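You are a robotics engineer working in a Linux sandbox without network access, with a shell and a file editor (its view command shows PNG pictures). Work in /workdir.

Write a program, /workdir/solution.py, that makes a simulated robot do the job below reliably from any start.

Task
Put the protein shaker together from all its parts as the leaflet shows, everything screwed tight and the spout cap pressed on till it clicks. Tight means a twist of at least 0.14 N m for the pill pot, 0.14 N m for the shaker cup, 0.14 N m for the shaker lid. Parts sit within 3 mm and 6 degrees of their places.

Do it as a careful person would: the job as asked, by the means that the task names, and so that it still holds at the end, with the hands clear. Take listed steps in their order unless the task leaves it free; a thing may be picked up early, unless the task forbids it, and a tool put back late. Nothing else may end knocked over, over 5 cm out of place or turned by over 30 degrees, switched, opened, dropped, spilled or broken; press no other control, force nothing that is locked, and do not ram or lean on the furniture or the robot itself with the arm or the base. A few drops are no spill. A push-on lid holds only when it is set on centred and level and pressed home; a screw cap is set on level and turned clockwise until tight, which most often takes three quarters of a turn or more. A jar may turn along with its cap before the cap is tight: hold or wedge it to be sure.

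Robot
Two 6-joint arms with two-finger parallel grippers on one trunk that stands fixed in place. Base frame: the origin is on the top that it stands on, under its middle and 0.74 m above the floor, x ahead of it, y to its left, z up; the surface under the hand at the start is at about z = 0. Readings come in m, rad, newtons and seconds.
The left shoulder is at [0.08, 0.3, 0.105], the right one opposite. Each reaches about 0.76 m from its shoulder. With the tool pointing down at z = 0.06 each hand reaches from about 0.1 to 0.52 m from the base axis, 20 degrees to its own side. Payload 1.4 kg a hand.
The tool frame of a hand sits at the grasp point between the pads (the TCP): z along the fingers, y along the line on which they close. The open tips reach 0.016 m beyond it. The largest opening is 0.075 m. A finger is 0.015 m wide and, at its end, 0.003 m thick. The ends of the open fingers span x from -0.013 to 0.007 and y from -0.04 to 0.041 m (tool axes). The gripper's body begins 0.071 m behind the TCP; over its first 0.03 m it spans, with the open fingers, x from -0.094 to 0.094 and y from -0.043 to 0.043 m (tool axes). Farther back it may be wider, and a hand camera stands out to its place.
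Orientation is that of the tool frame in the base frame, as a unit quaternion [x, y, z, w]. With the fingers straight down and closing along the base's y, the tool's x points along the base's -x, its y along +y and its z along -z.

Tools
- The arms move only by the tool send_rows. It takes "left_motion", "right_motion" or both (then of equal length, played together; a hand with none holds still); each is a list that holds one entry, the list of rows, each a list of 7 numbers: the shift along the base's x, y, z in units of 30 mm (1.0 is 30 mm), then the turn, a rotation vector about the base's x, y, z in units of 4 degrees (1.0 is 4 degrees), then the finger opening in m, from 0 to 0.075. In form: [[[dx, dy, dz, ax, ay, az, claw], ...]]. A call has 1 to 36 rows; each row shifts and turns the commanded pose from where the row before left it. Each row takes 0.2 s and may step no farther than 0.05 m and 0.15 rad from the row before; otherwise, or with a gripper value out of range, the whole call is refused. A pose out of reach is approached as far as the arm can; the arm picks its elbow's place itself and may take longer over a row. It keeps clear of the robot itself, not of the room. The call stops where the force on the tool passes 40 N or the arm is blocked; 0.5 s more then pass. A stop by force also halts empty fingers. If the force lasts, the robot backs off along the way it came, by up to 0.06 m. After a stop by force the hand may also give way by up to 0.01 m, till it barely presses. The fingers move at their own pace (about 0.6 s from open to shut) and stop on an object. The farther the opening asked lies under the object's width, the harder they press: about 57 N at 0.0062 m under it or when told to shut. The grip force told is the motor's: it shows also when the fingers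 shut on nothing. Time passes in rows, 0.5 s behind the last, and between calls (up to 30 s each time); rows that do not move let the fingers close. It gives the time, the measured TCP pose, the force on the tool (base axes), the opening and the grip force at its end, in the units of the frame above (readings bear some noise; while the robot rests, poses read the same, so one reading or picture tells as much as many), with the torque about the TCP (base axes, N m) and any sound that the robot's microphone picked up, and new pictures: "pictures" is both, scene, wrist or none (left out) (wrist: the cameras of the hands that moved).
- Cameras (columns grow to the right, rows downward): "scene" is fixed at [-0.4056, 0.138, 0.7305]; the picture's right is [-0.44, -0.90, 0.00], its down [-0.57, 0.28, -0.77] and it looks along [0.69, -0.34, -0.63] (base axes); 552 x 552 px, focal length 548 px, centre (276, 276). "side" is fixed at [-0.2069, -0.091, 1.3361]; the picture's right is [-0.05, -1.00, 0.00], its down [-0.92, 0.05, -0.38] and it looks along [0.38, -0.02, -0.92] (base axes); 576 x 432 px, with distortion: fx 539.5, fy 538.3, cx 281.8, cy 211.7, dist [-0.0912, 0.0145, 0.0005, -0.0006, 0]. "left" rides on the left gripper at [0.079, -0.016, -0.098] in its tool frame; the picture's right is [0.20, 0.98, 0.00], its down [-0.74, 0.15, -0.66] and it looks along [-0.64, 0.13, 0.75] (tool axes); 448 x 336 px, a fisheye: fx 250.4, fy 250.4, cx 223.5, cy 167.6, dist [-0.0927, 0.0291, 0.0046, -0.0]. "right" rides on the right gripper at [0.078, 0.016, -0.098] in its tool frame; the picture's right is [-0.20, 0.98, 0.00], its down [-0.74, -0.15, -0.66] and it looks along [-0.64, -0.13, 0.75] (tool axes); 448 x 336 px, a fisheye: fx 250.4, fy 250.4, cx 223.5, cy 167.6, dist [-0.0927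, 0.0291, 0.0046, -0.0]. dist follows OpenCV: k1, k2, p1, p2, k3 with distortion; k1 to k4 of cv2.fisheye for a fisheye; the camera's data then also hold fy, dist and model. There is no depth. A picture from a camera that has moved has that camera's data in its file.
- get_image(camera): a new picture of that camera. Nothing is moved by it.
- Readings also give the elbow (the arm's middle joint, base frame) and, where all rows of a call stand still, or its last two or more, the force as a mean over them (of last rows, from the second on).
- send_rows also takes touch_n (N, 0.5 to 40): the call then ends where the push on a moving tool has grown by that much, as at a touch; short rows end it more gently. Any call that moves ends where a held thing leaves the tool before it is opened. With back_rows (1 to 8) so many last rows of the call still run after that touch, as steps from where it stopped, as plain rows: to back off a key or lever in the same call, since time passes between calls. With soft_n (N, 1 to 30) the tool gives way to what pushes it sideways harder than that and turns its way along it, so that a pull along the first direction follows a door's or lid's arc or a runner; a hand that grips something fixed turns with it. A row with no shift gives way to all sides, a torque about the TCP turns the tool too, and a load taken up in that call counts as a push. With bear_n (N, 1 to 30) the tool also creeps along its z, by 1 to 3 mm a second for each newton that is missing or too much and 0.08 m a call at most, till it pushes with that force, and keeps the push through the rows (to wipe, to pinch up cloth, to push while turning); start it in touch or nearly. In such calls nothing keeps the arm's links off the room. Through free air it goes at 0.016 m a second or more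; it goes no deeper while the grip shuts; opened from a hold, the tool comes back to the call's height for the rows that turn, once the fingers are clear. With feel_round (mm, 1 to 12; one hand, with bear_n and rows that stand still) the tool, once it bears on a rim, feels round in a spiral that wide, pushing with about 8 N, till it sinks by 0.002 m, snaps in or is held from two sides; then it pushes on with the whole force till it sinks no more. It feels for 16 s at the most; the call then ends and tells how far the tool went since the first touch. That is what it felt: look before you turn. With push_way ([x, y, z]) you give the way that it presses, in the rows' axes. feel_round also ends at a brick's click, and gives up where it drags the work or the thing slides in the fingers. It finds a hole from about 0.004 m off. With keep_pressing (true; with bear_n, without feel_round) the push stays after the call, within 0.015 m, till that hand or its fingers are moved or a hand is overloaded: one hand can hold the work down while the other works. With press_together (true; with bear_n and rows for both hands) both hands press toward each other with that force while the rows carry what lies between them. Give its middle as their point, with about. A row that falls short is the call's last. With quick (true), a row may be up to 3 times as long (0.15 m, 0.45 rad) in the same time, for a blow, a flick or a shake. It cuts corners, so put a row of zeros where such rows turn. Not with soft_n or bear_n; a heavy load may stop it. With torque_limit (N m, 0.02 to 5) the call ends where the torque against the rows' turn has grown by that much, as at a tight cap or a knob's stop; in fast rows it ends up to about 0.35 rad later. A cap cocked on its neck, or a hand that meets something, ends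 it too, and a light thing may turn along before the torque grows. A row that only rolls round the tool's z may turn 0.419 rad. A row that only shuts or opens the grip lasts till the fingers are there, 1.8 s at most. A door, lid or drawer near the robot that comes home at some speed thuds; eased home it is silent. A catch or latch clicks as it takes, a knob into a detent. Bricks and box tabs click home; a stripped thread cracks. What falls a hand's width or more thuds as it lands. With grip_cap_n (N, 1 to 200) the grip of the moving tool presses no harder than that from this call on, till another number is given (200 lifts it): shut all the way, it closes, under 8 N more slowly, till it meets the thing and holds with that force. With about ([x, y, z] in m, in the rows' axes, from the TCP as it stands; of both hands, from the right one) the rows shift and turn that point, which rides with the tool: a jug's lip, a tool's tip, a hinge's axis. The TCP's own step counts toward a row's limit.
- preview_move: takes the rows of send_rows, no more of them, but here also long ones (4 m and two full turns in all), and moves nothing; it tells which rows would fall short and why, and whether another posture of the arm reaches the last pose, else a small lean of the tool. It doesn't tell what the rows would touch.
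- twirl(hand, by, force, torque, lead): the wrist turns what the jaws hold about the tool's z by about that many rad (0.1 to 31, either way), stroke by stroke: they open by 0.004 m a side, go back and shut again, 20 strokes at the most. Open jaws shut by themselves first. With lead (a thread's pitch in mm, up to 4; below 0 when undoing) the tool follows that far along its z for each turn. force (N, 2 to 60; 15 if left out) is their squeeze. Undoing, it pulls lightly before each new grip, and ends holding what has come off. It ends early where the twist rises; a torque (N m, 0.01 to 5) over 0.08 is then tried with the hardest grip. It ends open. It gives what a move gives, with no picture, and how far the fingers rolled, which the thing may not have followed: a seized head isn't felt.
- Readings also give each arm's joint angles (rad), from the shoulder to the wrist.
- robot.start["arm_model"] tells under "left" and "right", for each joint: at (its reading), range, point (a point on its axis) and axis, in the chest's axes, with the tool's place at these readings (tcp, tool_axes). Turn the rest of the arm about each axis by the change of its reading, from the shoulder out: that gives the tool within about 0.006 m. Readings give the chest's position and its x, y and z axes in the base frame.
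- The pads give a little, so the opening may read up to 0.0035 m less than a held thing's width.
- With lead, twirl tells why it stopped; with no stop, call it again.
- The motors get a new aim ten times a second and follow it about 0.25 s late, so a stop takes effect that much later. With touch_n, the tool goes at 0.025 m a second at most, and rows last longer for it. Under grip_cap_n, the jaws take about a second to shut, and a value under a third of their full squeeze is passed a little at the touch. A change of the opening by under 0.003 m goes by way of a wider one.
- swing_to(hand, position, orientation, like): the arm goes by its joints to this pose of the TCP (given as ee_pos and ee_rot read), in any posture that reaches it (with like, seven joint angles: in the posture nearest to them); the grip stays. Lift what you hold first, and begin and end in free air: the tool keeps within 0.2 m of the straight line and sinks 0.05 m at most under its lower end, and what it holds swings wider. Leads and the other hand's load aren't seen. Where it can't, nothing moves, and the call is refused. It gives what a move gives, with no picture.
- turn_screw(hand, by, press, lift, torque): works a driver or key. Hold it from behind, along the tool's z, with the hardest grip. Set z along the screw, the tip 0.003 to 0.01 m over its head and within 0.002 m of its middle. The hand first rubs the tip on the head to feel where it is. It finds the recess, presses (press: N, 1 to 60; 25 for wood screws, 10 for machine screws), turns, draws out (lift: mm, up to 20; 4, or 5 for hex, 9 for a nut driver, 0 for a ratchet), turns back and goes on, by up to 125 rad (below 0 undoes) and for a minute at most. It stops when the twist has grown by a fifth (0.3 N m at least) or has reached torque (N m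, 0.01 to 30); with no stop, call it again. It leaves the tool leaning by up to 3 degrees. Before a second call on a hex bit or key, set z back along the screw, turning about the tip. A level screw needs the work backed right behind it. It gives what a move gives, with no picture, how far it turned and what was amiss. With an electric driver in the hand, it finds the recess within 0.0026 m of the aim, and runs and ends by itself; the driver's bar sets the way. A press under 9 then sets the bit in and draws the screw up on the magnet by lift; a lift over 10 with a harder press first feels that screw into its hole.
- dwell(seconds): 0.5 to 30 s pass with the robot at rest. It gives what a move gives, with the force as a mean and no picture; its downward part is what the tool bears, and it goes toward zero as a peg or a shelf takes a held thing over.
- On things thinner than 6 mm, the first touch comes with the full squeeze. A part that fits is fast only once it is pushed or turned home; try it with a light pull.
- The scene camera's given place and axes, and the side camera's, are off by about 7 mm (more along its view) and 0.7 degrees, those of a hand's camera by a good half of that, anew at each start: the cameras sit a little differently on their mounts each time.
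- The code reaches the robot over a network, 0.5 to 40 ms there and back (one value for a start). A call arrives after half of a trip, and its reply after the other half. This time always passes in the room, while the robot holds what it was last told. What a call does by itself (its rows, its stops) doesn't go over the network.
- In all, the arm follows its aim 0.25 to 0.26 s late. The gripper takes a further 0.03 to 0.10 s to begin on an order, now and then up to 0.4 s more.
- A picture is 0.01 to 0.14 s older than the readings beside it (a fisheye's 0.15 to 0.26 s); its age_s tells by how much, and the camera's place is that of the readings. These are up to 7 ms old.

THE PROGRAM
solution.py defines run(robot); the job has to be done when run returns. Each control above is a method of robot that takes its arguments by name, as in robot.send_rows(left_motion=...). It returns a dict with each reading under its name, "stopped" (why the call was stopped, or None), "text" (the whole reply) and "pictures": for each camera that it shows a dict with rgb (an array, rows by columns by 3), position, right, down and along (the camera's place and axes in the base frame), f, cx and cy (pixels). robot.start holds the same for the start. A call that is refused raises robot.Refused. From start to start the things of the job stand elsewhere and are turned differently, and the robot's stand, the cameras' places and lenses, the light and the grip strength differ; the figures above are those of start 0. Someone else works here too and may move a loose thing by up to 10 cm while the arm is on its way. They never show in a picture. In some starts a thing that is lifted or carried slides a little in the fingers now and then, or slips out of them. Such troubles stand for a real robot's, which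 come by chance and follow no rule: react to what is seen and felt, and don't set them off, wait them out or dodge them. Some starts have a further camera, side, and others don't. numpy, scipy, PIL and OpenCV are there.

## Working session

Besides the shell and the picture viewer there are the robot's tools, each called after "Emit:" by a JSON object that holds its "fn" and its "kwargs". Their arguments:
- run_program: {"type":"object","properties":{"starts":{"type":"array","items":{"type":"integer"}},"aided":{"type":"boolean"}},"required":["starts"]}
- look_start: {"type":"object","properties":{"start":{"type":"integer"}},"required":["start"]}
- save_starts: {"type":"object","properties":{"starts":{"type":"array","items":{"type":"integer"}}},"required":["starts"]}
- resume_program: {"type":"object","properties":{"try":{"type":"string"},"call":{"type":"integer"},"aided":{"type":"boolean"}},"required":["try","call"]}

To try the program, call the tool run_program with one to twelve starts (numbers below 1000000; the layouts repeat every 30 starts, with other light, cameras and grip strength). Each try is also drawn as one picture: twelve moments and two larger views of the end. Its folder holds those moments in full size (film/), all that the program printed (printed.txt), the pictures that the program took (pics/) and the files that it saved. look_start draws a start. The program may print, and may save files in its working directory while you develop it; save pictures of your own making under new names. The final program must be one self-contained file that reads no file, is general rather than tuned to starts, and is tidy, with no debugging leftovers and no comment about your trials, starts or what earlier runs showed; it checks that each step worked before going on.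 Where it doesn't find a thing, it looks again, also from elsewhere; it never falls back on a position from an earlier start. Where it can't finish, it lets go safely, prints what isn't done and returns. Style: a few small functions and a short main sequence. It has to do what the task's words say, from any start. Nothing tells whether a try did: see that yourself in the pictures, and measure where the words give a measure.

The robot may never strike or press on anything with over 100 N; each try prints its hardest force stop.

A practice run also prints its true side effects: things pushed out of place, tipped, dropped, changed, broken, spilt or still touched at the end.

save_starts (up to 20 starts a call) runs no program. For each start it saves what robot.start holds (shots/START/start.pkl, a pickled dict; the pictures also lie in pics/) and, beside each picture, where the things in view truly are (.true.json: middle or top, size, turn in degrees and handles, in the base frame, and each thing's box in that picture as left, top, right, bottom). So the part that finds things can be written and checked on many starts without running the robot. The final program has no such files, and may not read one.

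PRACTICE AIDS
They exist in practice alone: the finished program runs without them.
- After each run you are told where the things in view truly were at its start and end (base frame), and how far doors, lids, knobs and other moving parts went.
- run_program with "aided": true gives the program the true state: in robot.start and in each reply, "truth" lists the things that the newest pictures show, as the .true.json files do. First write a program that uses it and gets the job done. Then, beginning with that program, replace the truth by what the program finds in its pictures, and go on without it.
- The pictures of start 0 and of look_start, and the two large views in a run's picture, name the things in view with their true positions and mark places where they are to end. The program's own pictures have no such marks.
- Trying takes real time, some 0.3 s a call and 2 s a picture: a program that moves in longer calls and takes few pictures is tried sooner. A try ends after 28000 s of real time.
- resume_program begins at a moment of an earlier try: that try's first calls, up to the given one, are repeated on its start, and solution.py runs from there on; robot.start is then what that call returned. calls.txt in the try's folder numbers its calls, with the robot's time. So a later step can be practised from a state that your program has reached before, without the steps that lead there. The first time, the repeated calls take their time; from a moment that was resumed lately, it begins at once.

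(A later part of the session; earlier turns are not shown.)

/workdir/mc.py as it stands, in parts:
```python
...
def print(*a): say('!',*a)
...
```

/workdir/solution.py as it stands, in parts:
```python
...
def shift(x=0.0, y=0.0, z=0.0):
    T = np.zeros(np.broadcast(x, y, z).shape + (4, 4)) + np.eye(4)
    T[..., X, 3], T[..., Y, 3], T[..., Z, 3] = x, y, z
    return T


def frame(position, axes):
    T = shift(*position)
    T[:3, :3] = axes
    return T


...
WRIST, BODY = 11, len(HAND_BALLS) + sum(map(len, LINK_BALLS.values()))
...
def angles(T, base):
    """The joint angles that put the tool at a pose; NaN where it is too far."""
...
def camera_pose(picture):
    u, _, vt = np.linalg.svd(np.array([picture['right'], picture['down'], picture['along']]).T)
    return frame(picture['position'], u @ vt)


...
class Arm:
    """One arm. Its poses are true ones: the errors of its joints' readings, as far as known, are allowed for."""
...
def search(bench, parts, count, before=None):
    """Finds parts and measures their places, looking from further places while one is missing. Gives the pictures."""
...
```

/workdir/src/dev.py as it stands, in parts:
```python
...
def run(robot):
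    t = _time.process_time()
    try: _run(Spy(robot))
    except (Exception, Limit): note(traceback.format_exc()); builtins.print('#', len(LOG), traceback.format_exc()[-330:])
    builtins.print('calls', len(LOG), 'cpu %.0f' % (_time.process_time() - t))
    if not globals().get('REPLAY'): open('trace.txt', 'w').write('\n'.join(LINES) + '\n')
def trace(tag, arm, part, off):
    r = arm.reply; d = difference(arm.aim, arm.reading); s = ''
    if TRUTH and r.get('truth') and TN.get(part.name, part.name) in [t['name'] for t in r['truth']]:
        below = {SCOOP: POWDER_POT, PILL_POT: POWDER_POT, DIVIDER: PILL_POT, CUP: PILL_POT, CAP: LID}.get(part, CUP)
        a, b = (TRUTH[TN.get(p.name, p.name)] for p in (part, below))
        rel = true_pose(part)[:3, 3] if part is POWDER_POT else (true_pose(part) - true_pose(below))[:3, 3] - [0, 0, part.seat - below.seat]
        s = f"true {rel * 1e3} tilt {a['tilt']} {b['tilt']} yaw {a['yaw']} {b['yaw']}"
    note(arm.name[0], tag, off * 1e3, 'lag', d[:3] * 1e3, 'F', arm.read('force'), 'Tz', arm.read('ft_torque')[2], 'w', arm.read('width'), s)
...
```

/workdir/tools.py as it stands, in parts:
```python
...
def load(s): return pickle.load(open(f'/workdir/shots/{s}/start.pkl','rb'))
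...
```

View /workdir/v/a.png

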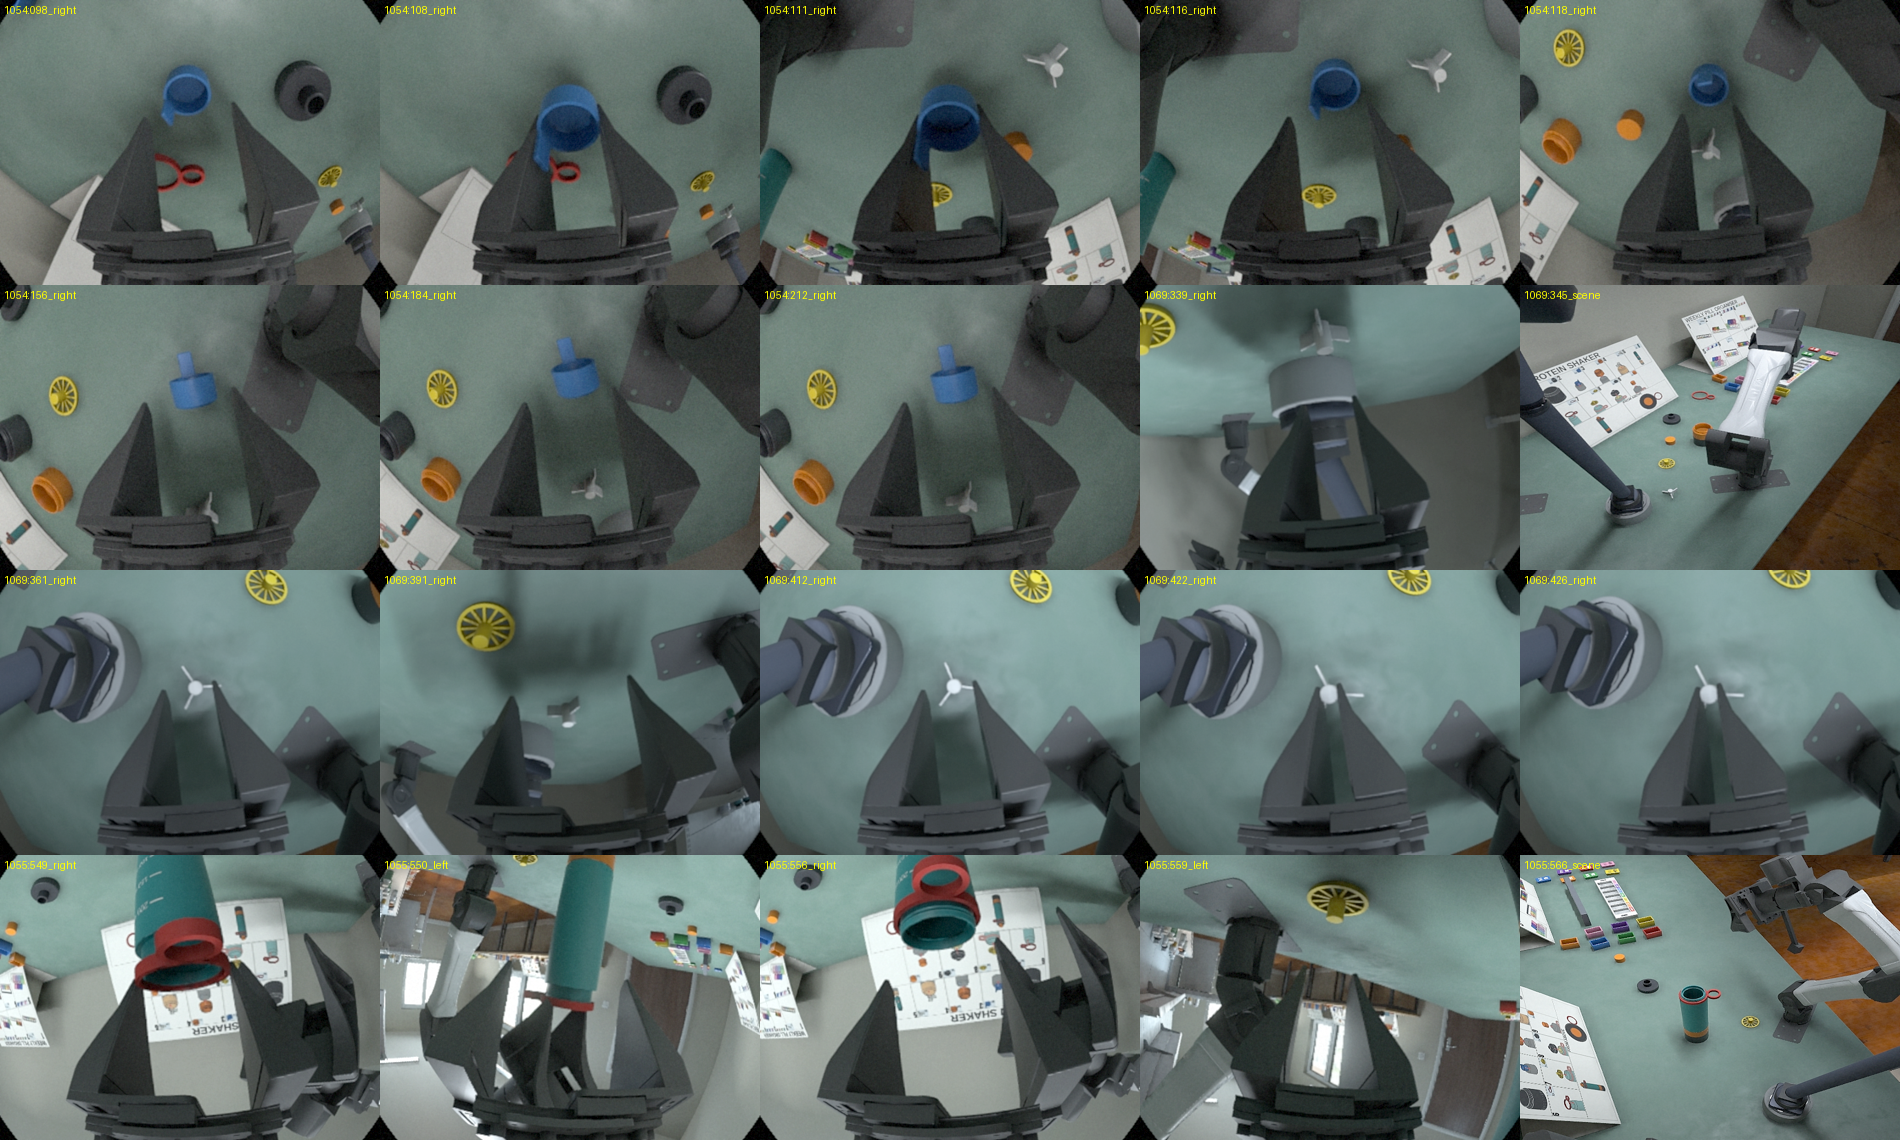

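```bash
cd /workdir; cat > gp.py <<'E'
import json,glob,pickle,re,numpy as np
from solution import *
np.set_printoptions(precision=0,suppress=True,linewidth=200)
def tool(run,f):
    sd=1 if 'left' in f else -1
    M=camera_pose(dict(position=[0.0785,-0.016*sd,-0.098],right=[0.2*sd,0.98,0],down=[-0.74,0.15*sd,-0.66],along=[-0.64,0.13*sd,0.75]))
    return camera_pose(json.load(open(f'runs/042_start{run}/pics/{f}.json')))@inv(M),sd
def balls(q,sd,opening=0.04):
    a=Arm.__new__(Arm); a.side=sd; a.load=None; a.errors=np.zeros(12); a.plinth=shift(0.06,0.3*sd,0.1053); return a.balls(q,opening)
def post(c,r,p):
    a=np.hypot(c[:,0]-p[0],c[:,1]-p[1])-p[2]; b=c[:,2]-p[3]; return np.where(np.minimum(a,b)>0,np.hypot(a,b),np.maximum(a,b))-r
def own(T,sd,tag):
    q=angles(T,shift(0.06,0.3*sd,0.1053)); c,r=balls(q,sd)
    g1=post(c,r,(0.06,0.3*sd,0.062,0.15)); g1[:8]=1
    g2=(norm(c[:,None]-c[None,:3],axis=-1)-[0.06,0.04,0.04]).min(1)-r; g2[:8]=1
    g3=post(c,r,(-0.01,0,0.07,0.7))
    k=g1.argmin()
    print(tag,'q',str(q.round(2).tolist()),'base %.0f (%d at %s)'%(g1.min()*1e3,k,(c[k]-[0.06,0.3*sd,0])*1e3),'arm %.0f (%d)'%(g2.min()*1e3,g2.argmin()),'wrist %.0f'%((norm(c[WRIST,:2]-[0.06,0.3*sd])-r[WRIST])*1e3),'trunk %.0f (%d)'%(g3.min()*1e3,g3.argmin()))
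for run,f in [(1054,'156_right'),(1054,'184_right'),(1054,'212_right'),(1054,'118_right'),(1069,'339_right'),(1069,'361_right'),(1069,'391_right')]:
    T,sd=tool(run,f)
    for dz in (0,-0.045): own(shift(z=dz)@T,sd,f'{run} {f} {dz}')
T,sd=tool(1055,'559_left')
for dz in (0,-0.02,-0.045):
    c,r=balls(angles(shift(z=dz)@T,shift(0.06,0.3,0.1053)),1); g=post(c,r,(0.275,-0.103,0.03,0.231)); ring=norm(c-[0.238,-0.12,0.217],axis=1)-r-0.015
    print('1055',dz,'shaker %.0f (%d)'%(g.min()*1e3,g.argmin()),'ring %.0f (%d)'%(ring.min()*1e3,ring.argmin()),c[g.argmin()]*1e3,c[12]*1e3)
print('--- logged stops')
for f in sorted(glob.glob('runs/0[34]*/trace.txt')):
    ks=[(int(l[1:].split()[0]),l) for l in open(f) if "meet the robot's body" in l and f>'runs/037']
    if not ks: continue
    log=[]; h=open(f.replace('trace.txt','log.pkl'),'rb'); want=dict(ks)
    for k in range(max(want)+1):
        n,kw,rep=pickle.load(h)
        if k in want:
            name='left' if 'TEXT left' in want[k] else 'right'; sd=1 if name=='left' else -1
            own(frame(rep[name+'_ee_pos'],Rotation.from_quat(rep[name+'_ee_rot']).as_matrix()),sd,f[5:-10]+' #%d '%k+re.search('short by [0-9.]+',want[k])[0])
E
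time python3 gp.py
```

```text
1054 156_right 0 q [1.41, -0.18, 2.34, 1.31, 0.21, -0.5] base 22 (34 at [52. 75. 63.]) arm 6 (38) wrist 150 trunk 12 (12)
1054 156_right -0.045 q [1.41, -0.09, 2.46, 1.1, 0.21, -0.5] base 2 (21 at [ 66.  46. 153.]) arm 6 (21) wrist 150 trunk 12 (12)
1054 184_right 0 q [1.27, -0.35, 2.36, 1.28, 0.12, -0.64] base 21 (40 at [ 38.  87. 126.]) arm 5 (38) wrist 130 trunk 49 (12)
1054 184_right -0.045 q [1.27, -0.29, 2.51, 1.07, 0.12, -0.64] base 4 (21 at [ 79.  24. 147.]) arm 7 (21) wrist 130 trunk 49 (12)
1054 212_right 0 q [1.36, -0.26, 2.36, 1.29, 0.18, -0.57] base 22 (38 at [ 40.  87. 101.]) arm 5 (38) wrist 139 trunk 27 (12)
1054 212_right -0.045 q [1.36, -0.19, 2.49, 1.08, 0.18, -0.57] base 3 (21 at [ 74.  35. 150.]) arm 7 (21) wrist 139 trunk 27 (12)
1054 118_right 0 q [1.31, -0.45, 2.28, 1.31, -0.02, -0.71] base 31 (40 at [ 26. 101. 150.]) arm 19 (38) wrist 121 trunk 43 (12)
1054 118_right -0.045 q [1.31, -0.43, 2.44, 1.12, -0.02, -0.71] base 7 (21 at [ 79.  32. 154.]) arm 13 (40) wrist 121 trunk 43 (12)
1069 339_right 0 q [1.18, -0.63, 2.56, 0.82, -0.69, -0.99] base 31 (22 at [83. 74. 89.]) arm 17 (22) wrist 107 trunk 19 (33)
1069 339_right -0.045 q [1.18, -0.58, 2.72, 0.6, -0.69, -0.99] base 31 (22 at [83. 74. 44.]) arm 28 (23) wrist 107 trunk 19 (33)
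1069 361_right 0 q [2.3, -0.42, 2.54, 1.02, 0.52, -1.7] base 40 (15 at [-71.  97. 103.]) arm 22 (15) wrist 118 trunk 12 (29)
1069 361_right -0.045 q [2.3, -0.32, 2.67, 0.78, 0.52, -1.7] base 40 (15 at [-71.  97.  58.]) arm 32 (15) wrist 118 trunk 12 (29)
1069 391_right 0 q [1.1, -0.3, 2.32, 1.23, -0.34, -1.87] base 66 (15 at [  9. 144. 164.]) arm 54 (39) wrist 145 trunk 42 (33)
1069 391_right -0.045 q [1.1, -0.23, 2.46, 1.02, -0.34, -1.87] base 65 (15 at [  9. 144. 119.]) arm 49 (15) wrist 145 trunk 42 (33)
1055 0 shaker 29 (11) ring 4 (11) [ 188. -141.  225.] [ 200. -185.  267.]
1055 -0.02 shaker 29 (11) ring 5 (11) [ 188. -141.  205.] [ 200. -185.  247.]
1055 -0.045 shaker 29 (11) ring 15 (11) [ 188. -141.  180.] [ 200. -185.  222.]
--- logged stops
037_start18 #534 short by 0.017 q [0.79, -0.53, 2.44, 1.2, -0.08, -0.81] base 10 (21 at [ 83. -22. 161.]) arm 0 (40) wrist 104 trunk 116 (15)
037_start18 #550 short by 0.028 q [0.88, -0.59, 2.4, 1.28, -0.1, -1.04] base 10 (40 at [ 59.  60. 132.]) arm -3 (38) wrist 93 trunk 107 (15)
037_start18 #566 short by 0.006 q [0.41, -0.69, 2.43, 1.31, -0.25, -1.46] base 10 (40 at [ 80.  25. 131.]) arm -3 (40) wrist 74 trunk 154 (15)
037_start18 #583 short by 0.012 q [0.49, -0.67, 2.45, 1.35, -0.32, -1.66] base 5 (40 at [ 72.  32. 122.]) arm -11 (40) wrist 72 trunk 145 (14)
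037_start18 #599 short by 0.011 q [0.75, -0.61, 2.42, 1.25, -0.02, -0.91] base 12 (40 at [ 69.  51. 130.]) arm -2 (40) wrist 91 trunk 127 (15)
037_start18 #615 short by 0.018 q [0.78, -0.56, 2.42, 1.24, -0.13, -1.06] base 15 (40 at [ 67.  60. 123.]) arm -0 (40) wrist 99 trunk 115 (15)
038_start58 #124 short by 0.008 q [1.3, -0.31, 2.3, 1.2, -0.04, 0.63] base 49 (31 at [ 31. 119. 126.]) arm 33 (31) wrist 147 trunk 39 (12)
038_start58 #140 short by 0.008 q [1.19, -0.45, 2.38, 1.26, -0.04, 1.29] base 33 (31 at [  4. 107. 128.]) arm 20 (31) wrist 115 trunk 41 (22)
038_start59 #452 short by 0.014 q [2.3, -0.29, 2.6, 1.07, 1.02, -1.18] base 45 (15 at [-42. 118.  84.]) arm 31 (15) wrist 112 trunk 31 (31)
real	0m1.019s
user	0m0.637s
sys	0m0.150s
```

```bash
cd /workdir; cmp solution.py old/final_041.py && echo same; ls src; wc -l src/*.py
```

```text
same
1_geometry.py
2_parts.py
3_vision.py
4_finding.py
5_arm.py
6_bench.py
7_task.py
aided.py
dev.py
drop.py
keep.py
old_task.py
x.py
y.py
z.py
   179 src/1_geometry.py
    73 src/2_parts.py
   179 src/3_vision.py
   169 src/4_finding.py
   176 src/5_arm.py
   403 src/6_bench.py
   739 src/7_task.py
    33 src/aided.py
    75 src/dev.py
    23 src/drop.py
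     4 src/keep.py
   245 src/old_task.py
    11 src/x.py
    12 src/y.py
     7 src/z.py
  2328 total
```

```bash
cd /workdir; cat src/6_bench.py
```

```text
# ---------------------------------------------------------------- what is known of the bench

class Bench:
    """The arms and all that stands round them.

    A Kalman filter keeps the errors of the arms' joints and the places of the parts, from what the hands see."""

    def __init__(self, robot):
        self.robot, self.state = robot, np.r_[ERRORS, ERRORS, np.zeros(2 * len(PARTS))]
        self.doubt = np.diag(np.r_[ERROR_SPREAD, ERROR_SPREAD, np.ones(2 * len(PARTS))]**2)
        self.arms = [Arm(robot, 'left', self.state[:12]), Arm(robot, 'right', self.state[12:24])]
        self.shaker, self.done, self.turned = stack(PARTS[:1]), 1, 0.0
        self.standing, self.traces, self.lifted, self.at_shaker = {}, {}, None, False
        self.fixed = [name for name in ('scene', 'side') if name in robot.start['pictures']]
        self.views = [View(robot.start['pictures'][name]) for name in self.fixed]
        self.views += [arm.view(fresh=False) for arm in self.arms]
        self.surroundings = Surroundings(self.views)

    def other(self, arm):
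        return self.arms[arm is self.arms[0]]

    @property
    def lost(self):
        """The parts whose places are not known."""
        known = [*self.standing, *(arm.load for arm in self.arms)]
        return [part for part in (self.shaker, *PARTS[self.done:]) if part not in known]

    @property
    def floor(self):
        """The height that the arms keep above: that of the tallest part that might stand or lie anywhere."""
        return max([0.012] + [min(part.height, 0.06 if part in self.traces else 1) for part in self.lost]) + 0.008

    def slot(self, part):
        return 24 + 2 * (PARTS.index(part) if part in PARTS else 0) + np.arange(2)

    def place(self, part):
        """Where the middle of a part is, seen from above, or was last."""
        return self.state[self.slot(part)]

    def pose(self, part):
        return shift(*self.place(part)) @ self.standing[part]

    def perched(self, part):
        """Whether a part lies on or in the shaker."""
        return part is not self.shaker and bool(norm((self.pose(part) - self.pose(self.shaker))[:2, 3]) < 0.025)

    def note(self, part, pose, doubt):
        """Takes a part to stand at a pose, and forgets where it stood."""
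        k, place = self.slot(part), apply(pose, part.middle)[:2]
        self.doubt[k], self.doubt[:, k], self.traces[part] = 0, 0, ()
        self.state[k], self.doubt[k, k], self.standing[part] = place, doubt**2, shift(*-place) @ pose

    def lose(self, part):
        """Forgets where a part stands. While it is lost, the arms still keep clear of that place."""
        if part in self.standing:
            self.traces[part] = self.posts(part)
            del self.standing[part]

    def release(self, arm):
        """Takes a hand's load to have left it, and keeps in mind where that was."""
        part, place, arm.load = arm.load, (arm.pose @ arm.held)[:2, 3], None
        self.traces[part], self.at_shaker = [(*place, part.reach, part.height)], norm(place - self.place(self.shaker)) < 0.07

    def build(self, done, gap=0.0):
        """Takes so many parts to be put together, the last of them a gap over its seat."""
        before, self.shaker, self.done = self.shaker, stack(PARTS[:done], gap), done
        self.standing[self.shaker] = self.standing.pop(before)
        self.standing.pop(PARTS[done - 1], None)

    def sensitivity(self, view, part, point):
        """How the place and the lean that a hand's camera sees of a part depend on the state."""
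        arm, q = view.arm, view.arm.place(view)
        H, J, base = np.zeros((5, len(self.state))), arm.jacobian(q, point)[:5], np.eye(5)
        base[:3, 3:] = np.cross(np.eye(3)[:2], point - arm.base[:3, 3]).T
        H[:, 12 * self.arms.index(arm) + np.arange(12)] = -np.c_[J, J @ sag(q), base]
        H[[X, Y], self.slot(part)] = 1
        return H

    def learn(self, view, part, seen):
        """Takes in a sighting of a part on the table. Gives what is left of the miss, or None if it cannot be one."""
        rest = turn(Z, heading(seen.pose) - heading(self.standing[part])) @ self.standing[part]
        pose = shift(*self.place(part)) @ rest
        point, expected = (apply(T, np.array([0, 0, seen.height])) for T in (seen.pose, pose))
        H, ray = self.sensitivity(view, part, point), np.r_[seen.ray, 0, 0]
        miss = np.r_[point - expected, np.cross(pose[:3, Z], seen.pose[:3, Z])[:2]]
        noise = seen.doubt + np.outer(ray, ray) * 0.012**2 + np.diag([(0.0045 * norm(ray))**2] * 3 + [0.015**2] * 2)
        weights = inv(H @ self.doubt @ H.T + noise)
        if miss @ weights @ miss > 25:
            return None
        gain = self.doubt @ H.T @ weights
        self.state += gain @ miss
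        self.doubt -= gain @ H @ self.doubt
        self.standing[part] = rest
        left = (noise @ weights @ miss)[:3]
        return left - seen.ray * (left @ seen.ray) / (seen.ray @ seen.ray)

    def hiding(self, but):
        """The shapes that may hide things in a picture."""
        return [(self.surroundings.boards, self.surroundings.leaflet)] + [
            (part.shape, self.pose(part)) for part in self.standing if part not in but]

    def measure(self, view, near=0.4, strict=0.35):
        """Measures the parts that a hand's picture shows where they are thought to be. Gives what learn gave for each."""
        seen = {}
        self.doubt[range(24), range(24)] += (0.01 * np.tile(ERROR_SPREAD, 2))**2
        for part in sorted(self.standing, key=lambda p: norm(self.pose(p)[:3, 3] - view.eye)):
            pose = self.pose(part)
            H = self.sensitivity(view, part, pose[:3, 3])[:3]
            if norm(apply(pose, part.corners) - view.eye, axis=1).min() < near:
                spread = 0.004 + 2 * np.sqrt(np.trace(H @ self.doubt @ H.T))
                others = self.hiding([part])
                sighting = fit_part(view, part, pose, min(spread, 0.03), others, 0.05)
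                colour = max(contrast(view, part, sighting.pose, others), tint(view, part, sighting.pose, others))
                note_score(part, sighting.score, colour)
                if sighting.score > max(strict - 0.25 * colour, 0.19) and norm(sighting.ray) > 0.09:
                    seen[part] = self.learn(view, part, sighting)
        view.arm.place(view)
        return {part: left for part, left in seen.items() if left is not None}

    def map_table(self, view):
        """Marks the table as bare where a hand's picture shows it so, and round the parts."""
        bare = (seen_from_above(view, 'green', 0) > 0.5) & (norm(MAP - view.eye, axis=-1) < 0.6)
        for part in self.standing:
            bare |= norm(MAP - self.pose(part)[:3, 3], axis=-1) < part.reach + 0.03
        self.surroundings.mark_bare(bare)

    def room(self, arm, q, *args, **options):
        """How far the arm keeps from everything, from the stops of its joints and from its full stretch."""
        read = q - arm.error(q)
        slack, bend = np.minimum(read - LOWEST, HIGHEST - read).min(-1) - 0.06, q[..., 2] - 0.24
        return np.fmin(self.gaps(arm, q, *args, **options).min(-1), np.minimum(0.15 * slack, 0.065 * bend**2 - 0.004))

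    def gaps(self, arm, q, opening=OPEN, skip=(), floor=-0.004, other=None):
        """How far each ball of the arm keeps from everything at the angles q; -1 where they are NaN."""
        valid = ~np.isnan(q).any(-1)
        centres, radii = arm.balls(q[valid], opening, skip)
        posts = np.array([(0.06, 0.3 * arm.side, 0.062, 0.15), (0.06, -0.3 * arm.side, 0.062, 0.15), (-0.01, 0, 0.07, 0.7)]
                         + [post for part in self.standing if part not in skip for post in self.posts(part)]
                         + [post for part in self.lost if part not in skip for post in self.traces.get(part, ())])
        aside = np.hypot(centres[..., X, None] - posts[:, X], centres[..., Y, None] - posts[:, Y]) - posts[:, 2]
        above = centres[..., Z, None] - posts[:, 3]
        gaps = np.where(np.minimum(aside, above) > 0, np.hypot(aside, above), np.maximum(aside, above))
        own = norm(centres[:, :, None] - centres[:, None, :3], axis=-1) - [0.06, 0.04, 0.04]
        gaps[..., 0] = np.minimum(gaps[..., 0], own.min(-1))
        gaps[:, :8, 0] = 1
        gaps[:, WRIST, 0] = np.minimum(gaps[:, WRIST, 0], norm(centres[:, WRIST, :2] - arm.base[:2, 3], axis=1))
        over = radii + (centres[..., Z] - radii - floor) * np.where(np.arange(len(radii)) < BODY, 1, 4)
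        over[:, :3] = 1
        gaps = np.minimum.reduce([gaps.min(-1), over, self.surroundings.distance(centres)])
        partner = self.other(arm)
        places, sizes = partner.balls(*((partner.q, partner.read('width')) if other is None else (other, 0.058)), skip)
        apart = (cdist(centres.reshape(-1, 3), places) - sizes - shyness(sizes)).min(1).reshape(gaps.shape)
        gaps = np.minimum(gaps, apart - shyness(radii))
        for place in arm.shunned:
            gaps = np.minimum(gaps, radii + 0.1 * norm((q[valid] - place) * LEVERS, axis=1)[:, None] - 0.015)
        gaps[:, 0] = 1
        every = np.full(valid.shape + radii.shape, -1.0)
        every[valid] = gaps - radii
        return every

    def posts(self, part):
        """Upright cylinders (x, y, radius, height) that cover a part; the shaker's also cover the next part if it is lost."""
        cover, pose = cover_of(part), self.pose(part)
        top = apply(pose, part.corners)[:, Z].max()
        if part is self.shaker:
            top += sum(other.height for other in PARTS[self.done:][:1] if other in self.lost)
        return np.unique(np.c_[apply(pose, cover[:, :3])[:, :2], cover[:, 3], np.full(len(cover), top)].round(4), axis=0)


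def shyness(radii):
    """How much further the robot wants balls of its two arms apart; the fingers may come close."""
    return 0.009 * ramp(radii, 0.013, 0.02)


# ---------------------------------------------------------------- getting about

def carry(arm, foot, side):
    """The pose of the tool, with a given heading, that has the load upright with its foot at a point."""
    return shift(*np.transpose(foot)) @ turn(Z, side - heading(inv(arm.held))) @ inv(arm.held)


def stations(arm):
    """Angles of the arm with the hand well above the table."""
    bearing, reach, z, tilt, swing = grid(np.arange(-100, 101, 20) * DEG, [0.16, 0.24, 0.32, 0.4], [0.15, 0.24, 0.33],
                                          np.array([0, 20, 45]) * DEG, np.array([-60, 0, 60]) * DEG).T
    q = arm.solve(shift(*arm.base[:2, 3], z) @ turn(Z, bearing) @ shift(reach) @ turn(Z, swing) @ turn(Y, np.pi - tilt))
    return q[~np.isnan(q).any(1)]


class Pathfinder:
    """Finds ways for an arm that keep a margin from everything, or near their ends as much as there is at these.

    With level, the load stays upright."""

    def __init__(self, bench, arm, goal, margin, level):
        self.bench, self.arm, self.ends, self.margin, self.level = bench, arm, np.array([arm.q, goal]), margin, level
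        self.at_ends = self.gaps(self.ends)

    def gaps(self, q):
        arm = self.arm
        return self.bench.gaps(arm, q, max(arm.opening, arm.read('width')), floor=self.bench.floor)

    def steadied(self, q):
        """The angles near q that have the load as upright as the joints let it be; NaN if that is not enough."""
        if not self.level:
            return q
        arm, tool = self.arm, chain(q, self.arm.base)[-1]
        level = angles(carry(arm, (tool @ arm.held)[:, :3, 3], heading(tool)), arm.base)
        q = np.clip(np.where(np.isnan(level), q, level), LOWEST + 0.04 + arm.error(q), HIGHEST - 0.04 + arm.error(q))
        return np.where(keeps_upright(arm, q)[:, None], q, np.nan)

    def walk(self, a, b):
        return self.steadied(np.linspace(a, b, int(np.abs(a - b).max() / 0.06) + 2))

    def check(self, q):
        """Whether the arm may be at each of some angles, and how much room it has there."""
        gaps, gone = self.gaps(q), cdist(np.nan_to_num(q) * LEVERS, self.ends * LEVERS)[..., None]
        least = np.minimum(self.margin, (self.at_ends + 1.6 * self.margin * gone).min(1)) - 0.003
        return (gaps >= least).all(1), gaps.min(1)

    def toll(self, a, b):
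        allowed, room = self.check(self.walk(a, b))
        return 1 + 4 * np.exp(-room / 0.02).mean() if allowed.all() else np.inf

    def cheapest(self, nodes):
        """The best way from the first node to the second. Tolls are worked out only for legs that seem to pay."""
        cost, known = cdist(nodes * LEVERS, nodes * LEVERS) + 0.1, set()
        while True:
            total, before = dijkstra(cost, indices=1, return_predecessors=True)
            if np.isinf(total[0]):
                return None
            way = [0]
            while way[-1] != 1:
                way.append(before[way[-1]])
            legs = list(zip(way, way[1:]))
            if known.issuperset(legs):
                return np.vstack([self.walk(nodes[a], nodes[b]) for a, b in legs])
            for a, b in set(legs) - known:
                cost[a, b] = cost[b, a] = cost[a, b] * self.toll(nodes[a], nodes[b])
                known |= {(a, b), (b, a)}

    def explore(self):
        """Grows a tree of ways from each end at random, and gives the nodes that join them if they meet."""
        chance, trees = np.random.default_rng(0), [[[end]] for end in self.ends]
        for k in range(1500):
            aim = trees[k % 2][chance.integers(len(trees[k % 2]))][-1] + chance.normal(size=6) * chance.uniform(0.1, 1)
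            aim, met = np.clip(aim, LOWEST + 0.12, HIGHEST - 0.12), []
            for tree in (trees[k % 2], trees[1 - k % 2]):
                way = tree[np.argmin(norm((np.array([way[-1] for way in tree]) - aim) * LEVERS, axis=1))]
                q = self.walk(way[-1], aim)
                free = np.cumprod(self.check(q)[0]).sum()
                if free < 2:
                    break
                aim = q[free - 1]
                tree.append(way + [aim])
                met += tree[-1][1:]
                if free == len(q) and tree is not trees[k % 2]:
                    return np.array(met)
        return np.zeros((0, 6))

    def route(self):
        """Closely spaced angles from where the arm is to the goal, or None."""
        arm, ends = self.arm, self.ends
        raised = arm.solve(shift(z=np.array([0.04, 0.08, 0.12]))[:, None] @ chain(ends, arm.base)[-1]).reshape(-1, 6)
        free = self.steadied(stations(arm))
        free = free[np.argsort(cdist(free, ends).sum(1))]
        free = free[self.gaps(free).min(1) > 0.025]
        nodes = np.vstack([ends, raised[self.check(raised)[0]], free[:20], free[20::12]])
        way = self.cheapest(nodes)
        return self.cheapest(np.vstack([nodes, self.explore()])) if way is None else way


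def keeps_upright(arm, q):
    return (chain(q, arm.base)[-1] @ arm.held)[..., Z, Z] > np.cos(10 * DEG)


def move(bench, arm, goal):
    """Takes an arm to some angles: on a wide way with its load upright if there is one, else on a narrow one."""
    if np.abs(goal - arm.q).max() < 0.02:
        return
    level = bool(arm.load) and keeps_upright(arm, np.array([arm.q, goal])).all()
    filled = arm.load is bench.shaker and bench.done > 1
    for margin, level in dict.fromkeys([(0.012, level), (0.012, level and filled), (0.004, level and filled)]):
        finder = Pathfinder(bench, arm, goal, margin, level)
        way = finder.route() if finder.at_ends[1].min() > -0.02 else None
        note_route(finder, way)
        if way is not None:
            arm.follow(way, pace=0.35 if filled or margin < 0.01 else 0.8, rest=2)
            arm.aim = arm.reading
            return
    arm.shunned.append(goal)
    raise NoWay(f'no free way for the {arm.name} arm')


def travel(bench, arm, pose):
    goal = arm.solve(pose)
    if np.isnan(goal).any():
        raise NoWay(f'the {arm.name} arm cannot reach')
    move(bench, arm, goal)


def resting_place(bench, arm):
    """Angles at which the arm is folded up, clear of things and out of the other's way."""
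    bearing, reach, z, tilt = grid(np.arange(-90, 91, 10) * DEG, [0.15, 0.19], [0.24, 0.3, 0.36], [35 * DEG, 50 * DEG]).T
    poses = shift(*arm.base[:2, 3], z) @ turn(Z, bearing) @ shift(reach) @ turn(Y, np.pi - tilt)
    q, away = arm.solve(poses), np.minimum(arm.side * poses[:, Y, 3], 0.35)
    return q[np.argmax(np.minimum(bench.room(arm, q), 0.04) + 0.15 * away - 0.01 * np.abs(bearing) - 0.02 * z)]


def park(bench, arm):
    arm.rest = resting_place(bench, arm)
    move(bench, arm, arm.rest)


# ---------------------------------------------------------------- looking for the parts

def claims_of(bench, part, views, others, rests):
    """The likeliest places of a part, each weighed by how well all the pictures bear it out: (weight, place, pose)."""
    found = [candidate for view in views for rest in rests
             for candidate in candidates(view, part, rest, others, bench.surroundings.in_front)]
    claims = []
    for like, pose in sorted(found, key=lambda candidate: -candidate[0]):
        place = apply(pose, part.middle)[:2]
        if like > 0.06 and len(claims) < 3 and all(norm(place - claim[1]) > 0.04 for claim in claims):
            near = [view for view in views if not view.fisheye or norm(view.eye[:2] - place) < 0.45]
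            claims.append((like**2 + sum(likeness(view, part, pose, 0.02, others)[0]**2 for view in near), place, pose))
    return claims


def identify(bench, parts, views, before=None):
    """Notes each part where the pictures show it best; of two parts that claim one place, the likelier.

    With before, the places of those that were not lost, the parts may also have fallen over."""
    def odds(part, place, pose):
        stayed = part in (before or ()) and norm(place - before[part]) < 0.04
        return (2 if stayed else 1) * (1 if pose[Z, Z] > 0.9 or part is bench.lifted else 0.6)

    taken, missing = [bench.place(part) for part in bench.standing if part not in parts], set(parts)
    claims = [(weight * odds(part, place, pose), place, pose, part) for part in parts for weight, place, pose
              in claims_of(bench, part, views, bench.hiding(parts), part.rests[:1] if before is None else part.rests)]
    for weight, place, pose, part in sorted(claims, key=lambda claim: -claim[0]):
        note_claim(part, weight, place)
        if part in missing and weight > 0.04 and all(norm(place - other) > 0.04 for other in taken):
            bench.note(part, pose, 0.02)
            missing.remove(part)
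            taken.append(place)


def look_round(bench, arm, points, count, been):
    """Takes pictures of points on the table from several sides, the least seen first."""
    views, weights = [], np.ones(len(points))
    for _ in range(count):
        q = stations(arm)
        room = bench.room(arm, q, floor=bench.floor)
        q = q[room > min(0.03, room.max() - 0.005)]
        x, y, z = np.moveaxis(apply(inv(chain(q, arm.base)[-1] @ arm.mount), points), -1, 0)
        shown = (np.abs(x) < z) & (-0.65 * z < y) & (y < np.where(np.abs(x) < 0.15 * z, 0.4, -0.1) * z)
        worth = shown * ramp(np.sqrt(x**2 + y**2 + z**2), 0.6, 0.25)
        k = np.argmax(np.sqrt(worth @ weights + 0.01) * np.minimum(cdist(q, been + [arm.q]).min(1), 1.5))
        been.append(q[k])
        weights *= 1 - 0.6 * worth[k]
        with suppress(NoWay):
            move(bench, arm, q[k])
        views.append(arm.view())
    park(bench, arm)
    return views


def search(bench, parts, count, before=None):
    """Finds parts and measures their places, looking from further places while one is missing. Gives the pictures."""
    middle = grid(np.arange(0.15, 0.5, 0.15), [-0.15, 0.15], [0.0])
    anywhere = np.array([p for p in MAP[::20, ::20].reshape(-1, 3) if bench.surroundings.in_front(p)])
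    been, views = {arm: [] for arm in bench.arms}, []
    for attempt in range(3):
        for arm in bench.arms:
            park(bench, arm)
        views += [View(bench.robot.get_image(camera=name)['pictures'][name]) for name in bench.fixed]
        identify(bench, parts, views, before)
        points = [bench.pose(part)[:3, 3] for part in parts if part in bench.standing]
        points = np.vstack(points + [anywhere if attempt or len(points) < len(parts) else middle[:len(points) - 1]])
        close = [view for arm in bench.arms for view in look_round(bench, arm, points, count + attempt, been[arm])]
        views += close
        identify(bench, parts, views, before)
        seen = set().union(*(bench.measure(view) for view in close))
        for view in close:
            view.arm.place(view)
            bench.map_table(view)
        parts = [part for part in parts if part not in seen]
        if not parts:
            break
    if not set(parts) <= set(bench.standing):
        raise Trouble('cannot find the ' + ' or the '.join(part.name for part in parts))
    return views


def survey(bench, _):
    """Finds everything, and with that the errors of the arms."""
    parts = [bench.shaker] + PARTS[1:]
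    identify(bench, parts, bench.views)
    for arm in bench.arms:
        bench.map_table(*look_round(bench, arm, grid([0.05, 0.15], arm.side * np.array([0.48, 0.56]), [0.0]), 1, []))
    bench.surroundings.review(search(bench, parts, 6))
```

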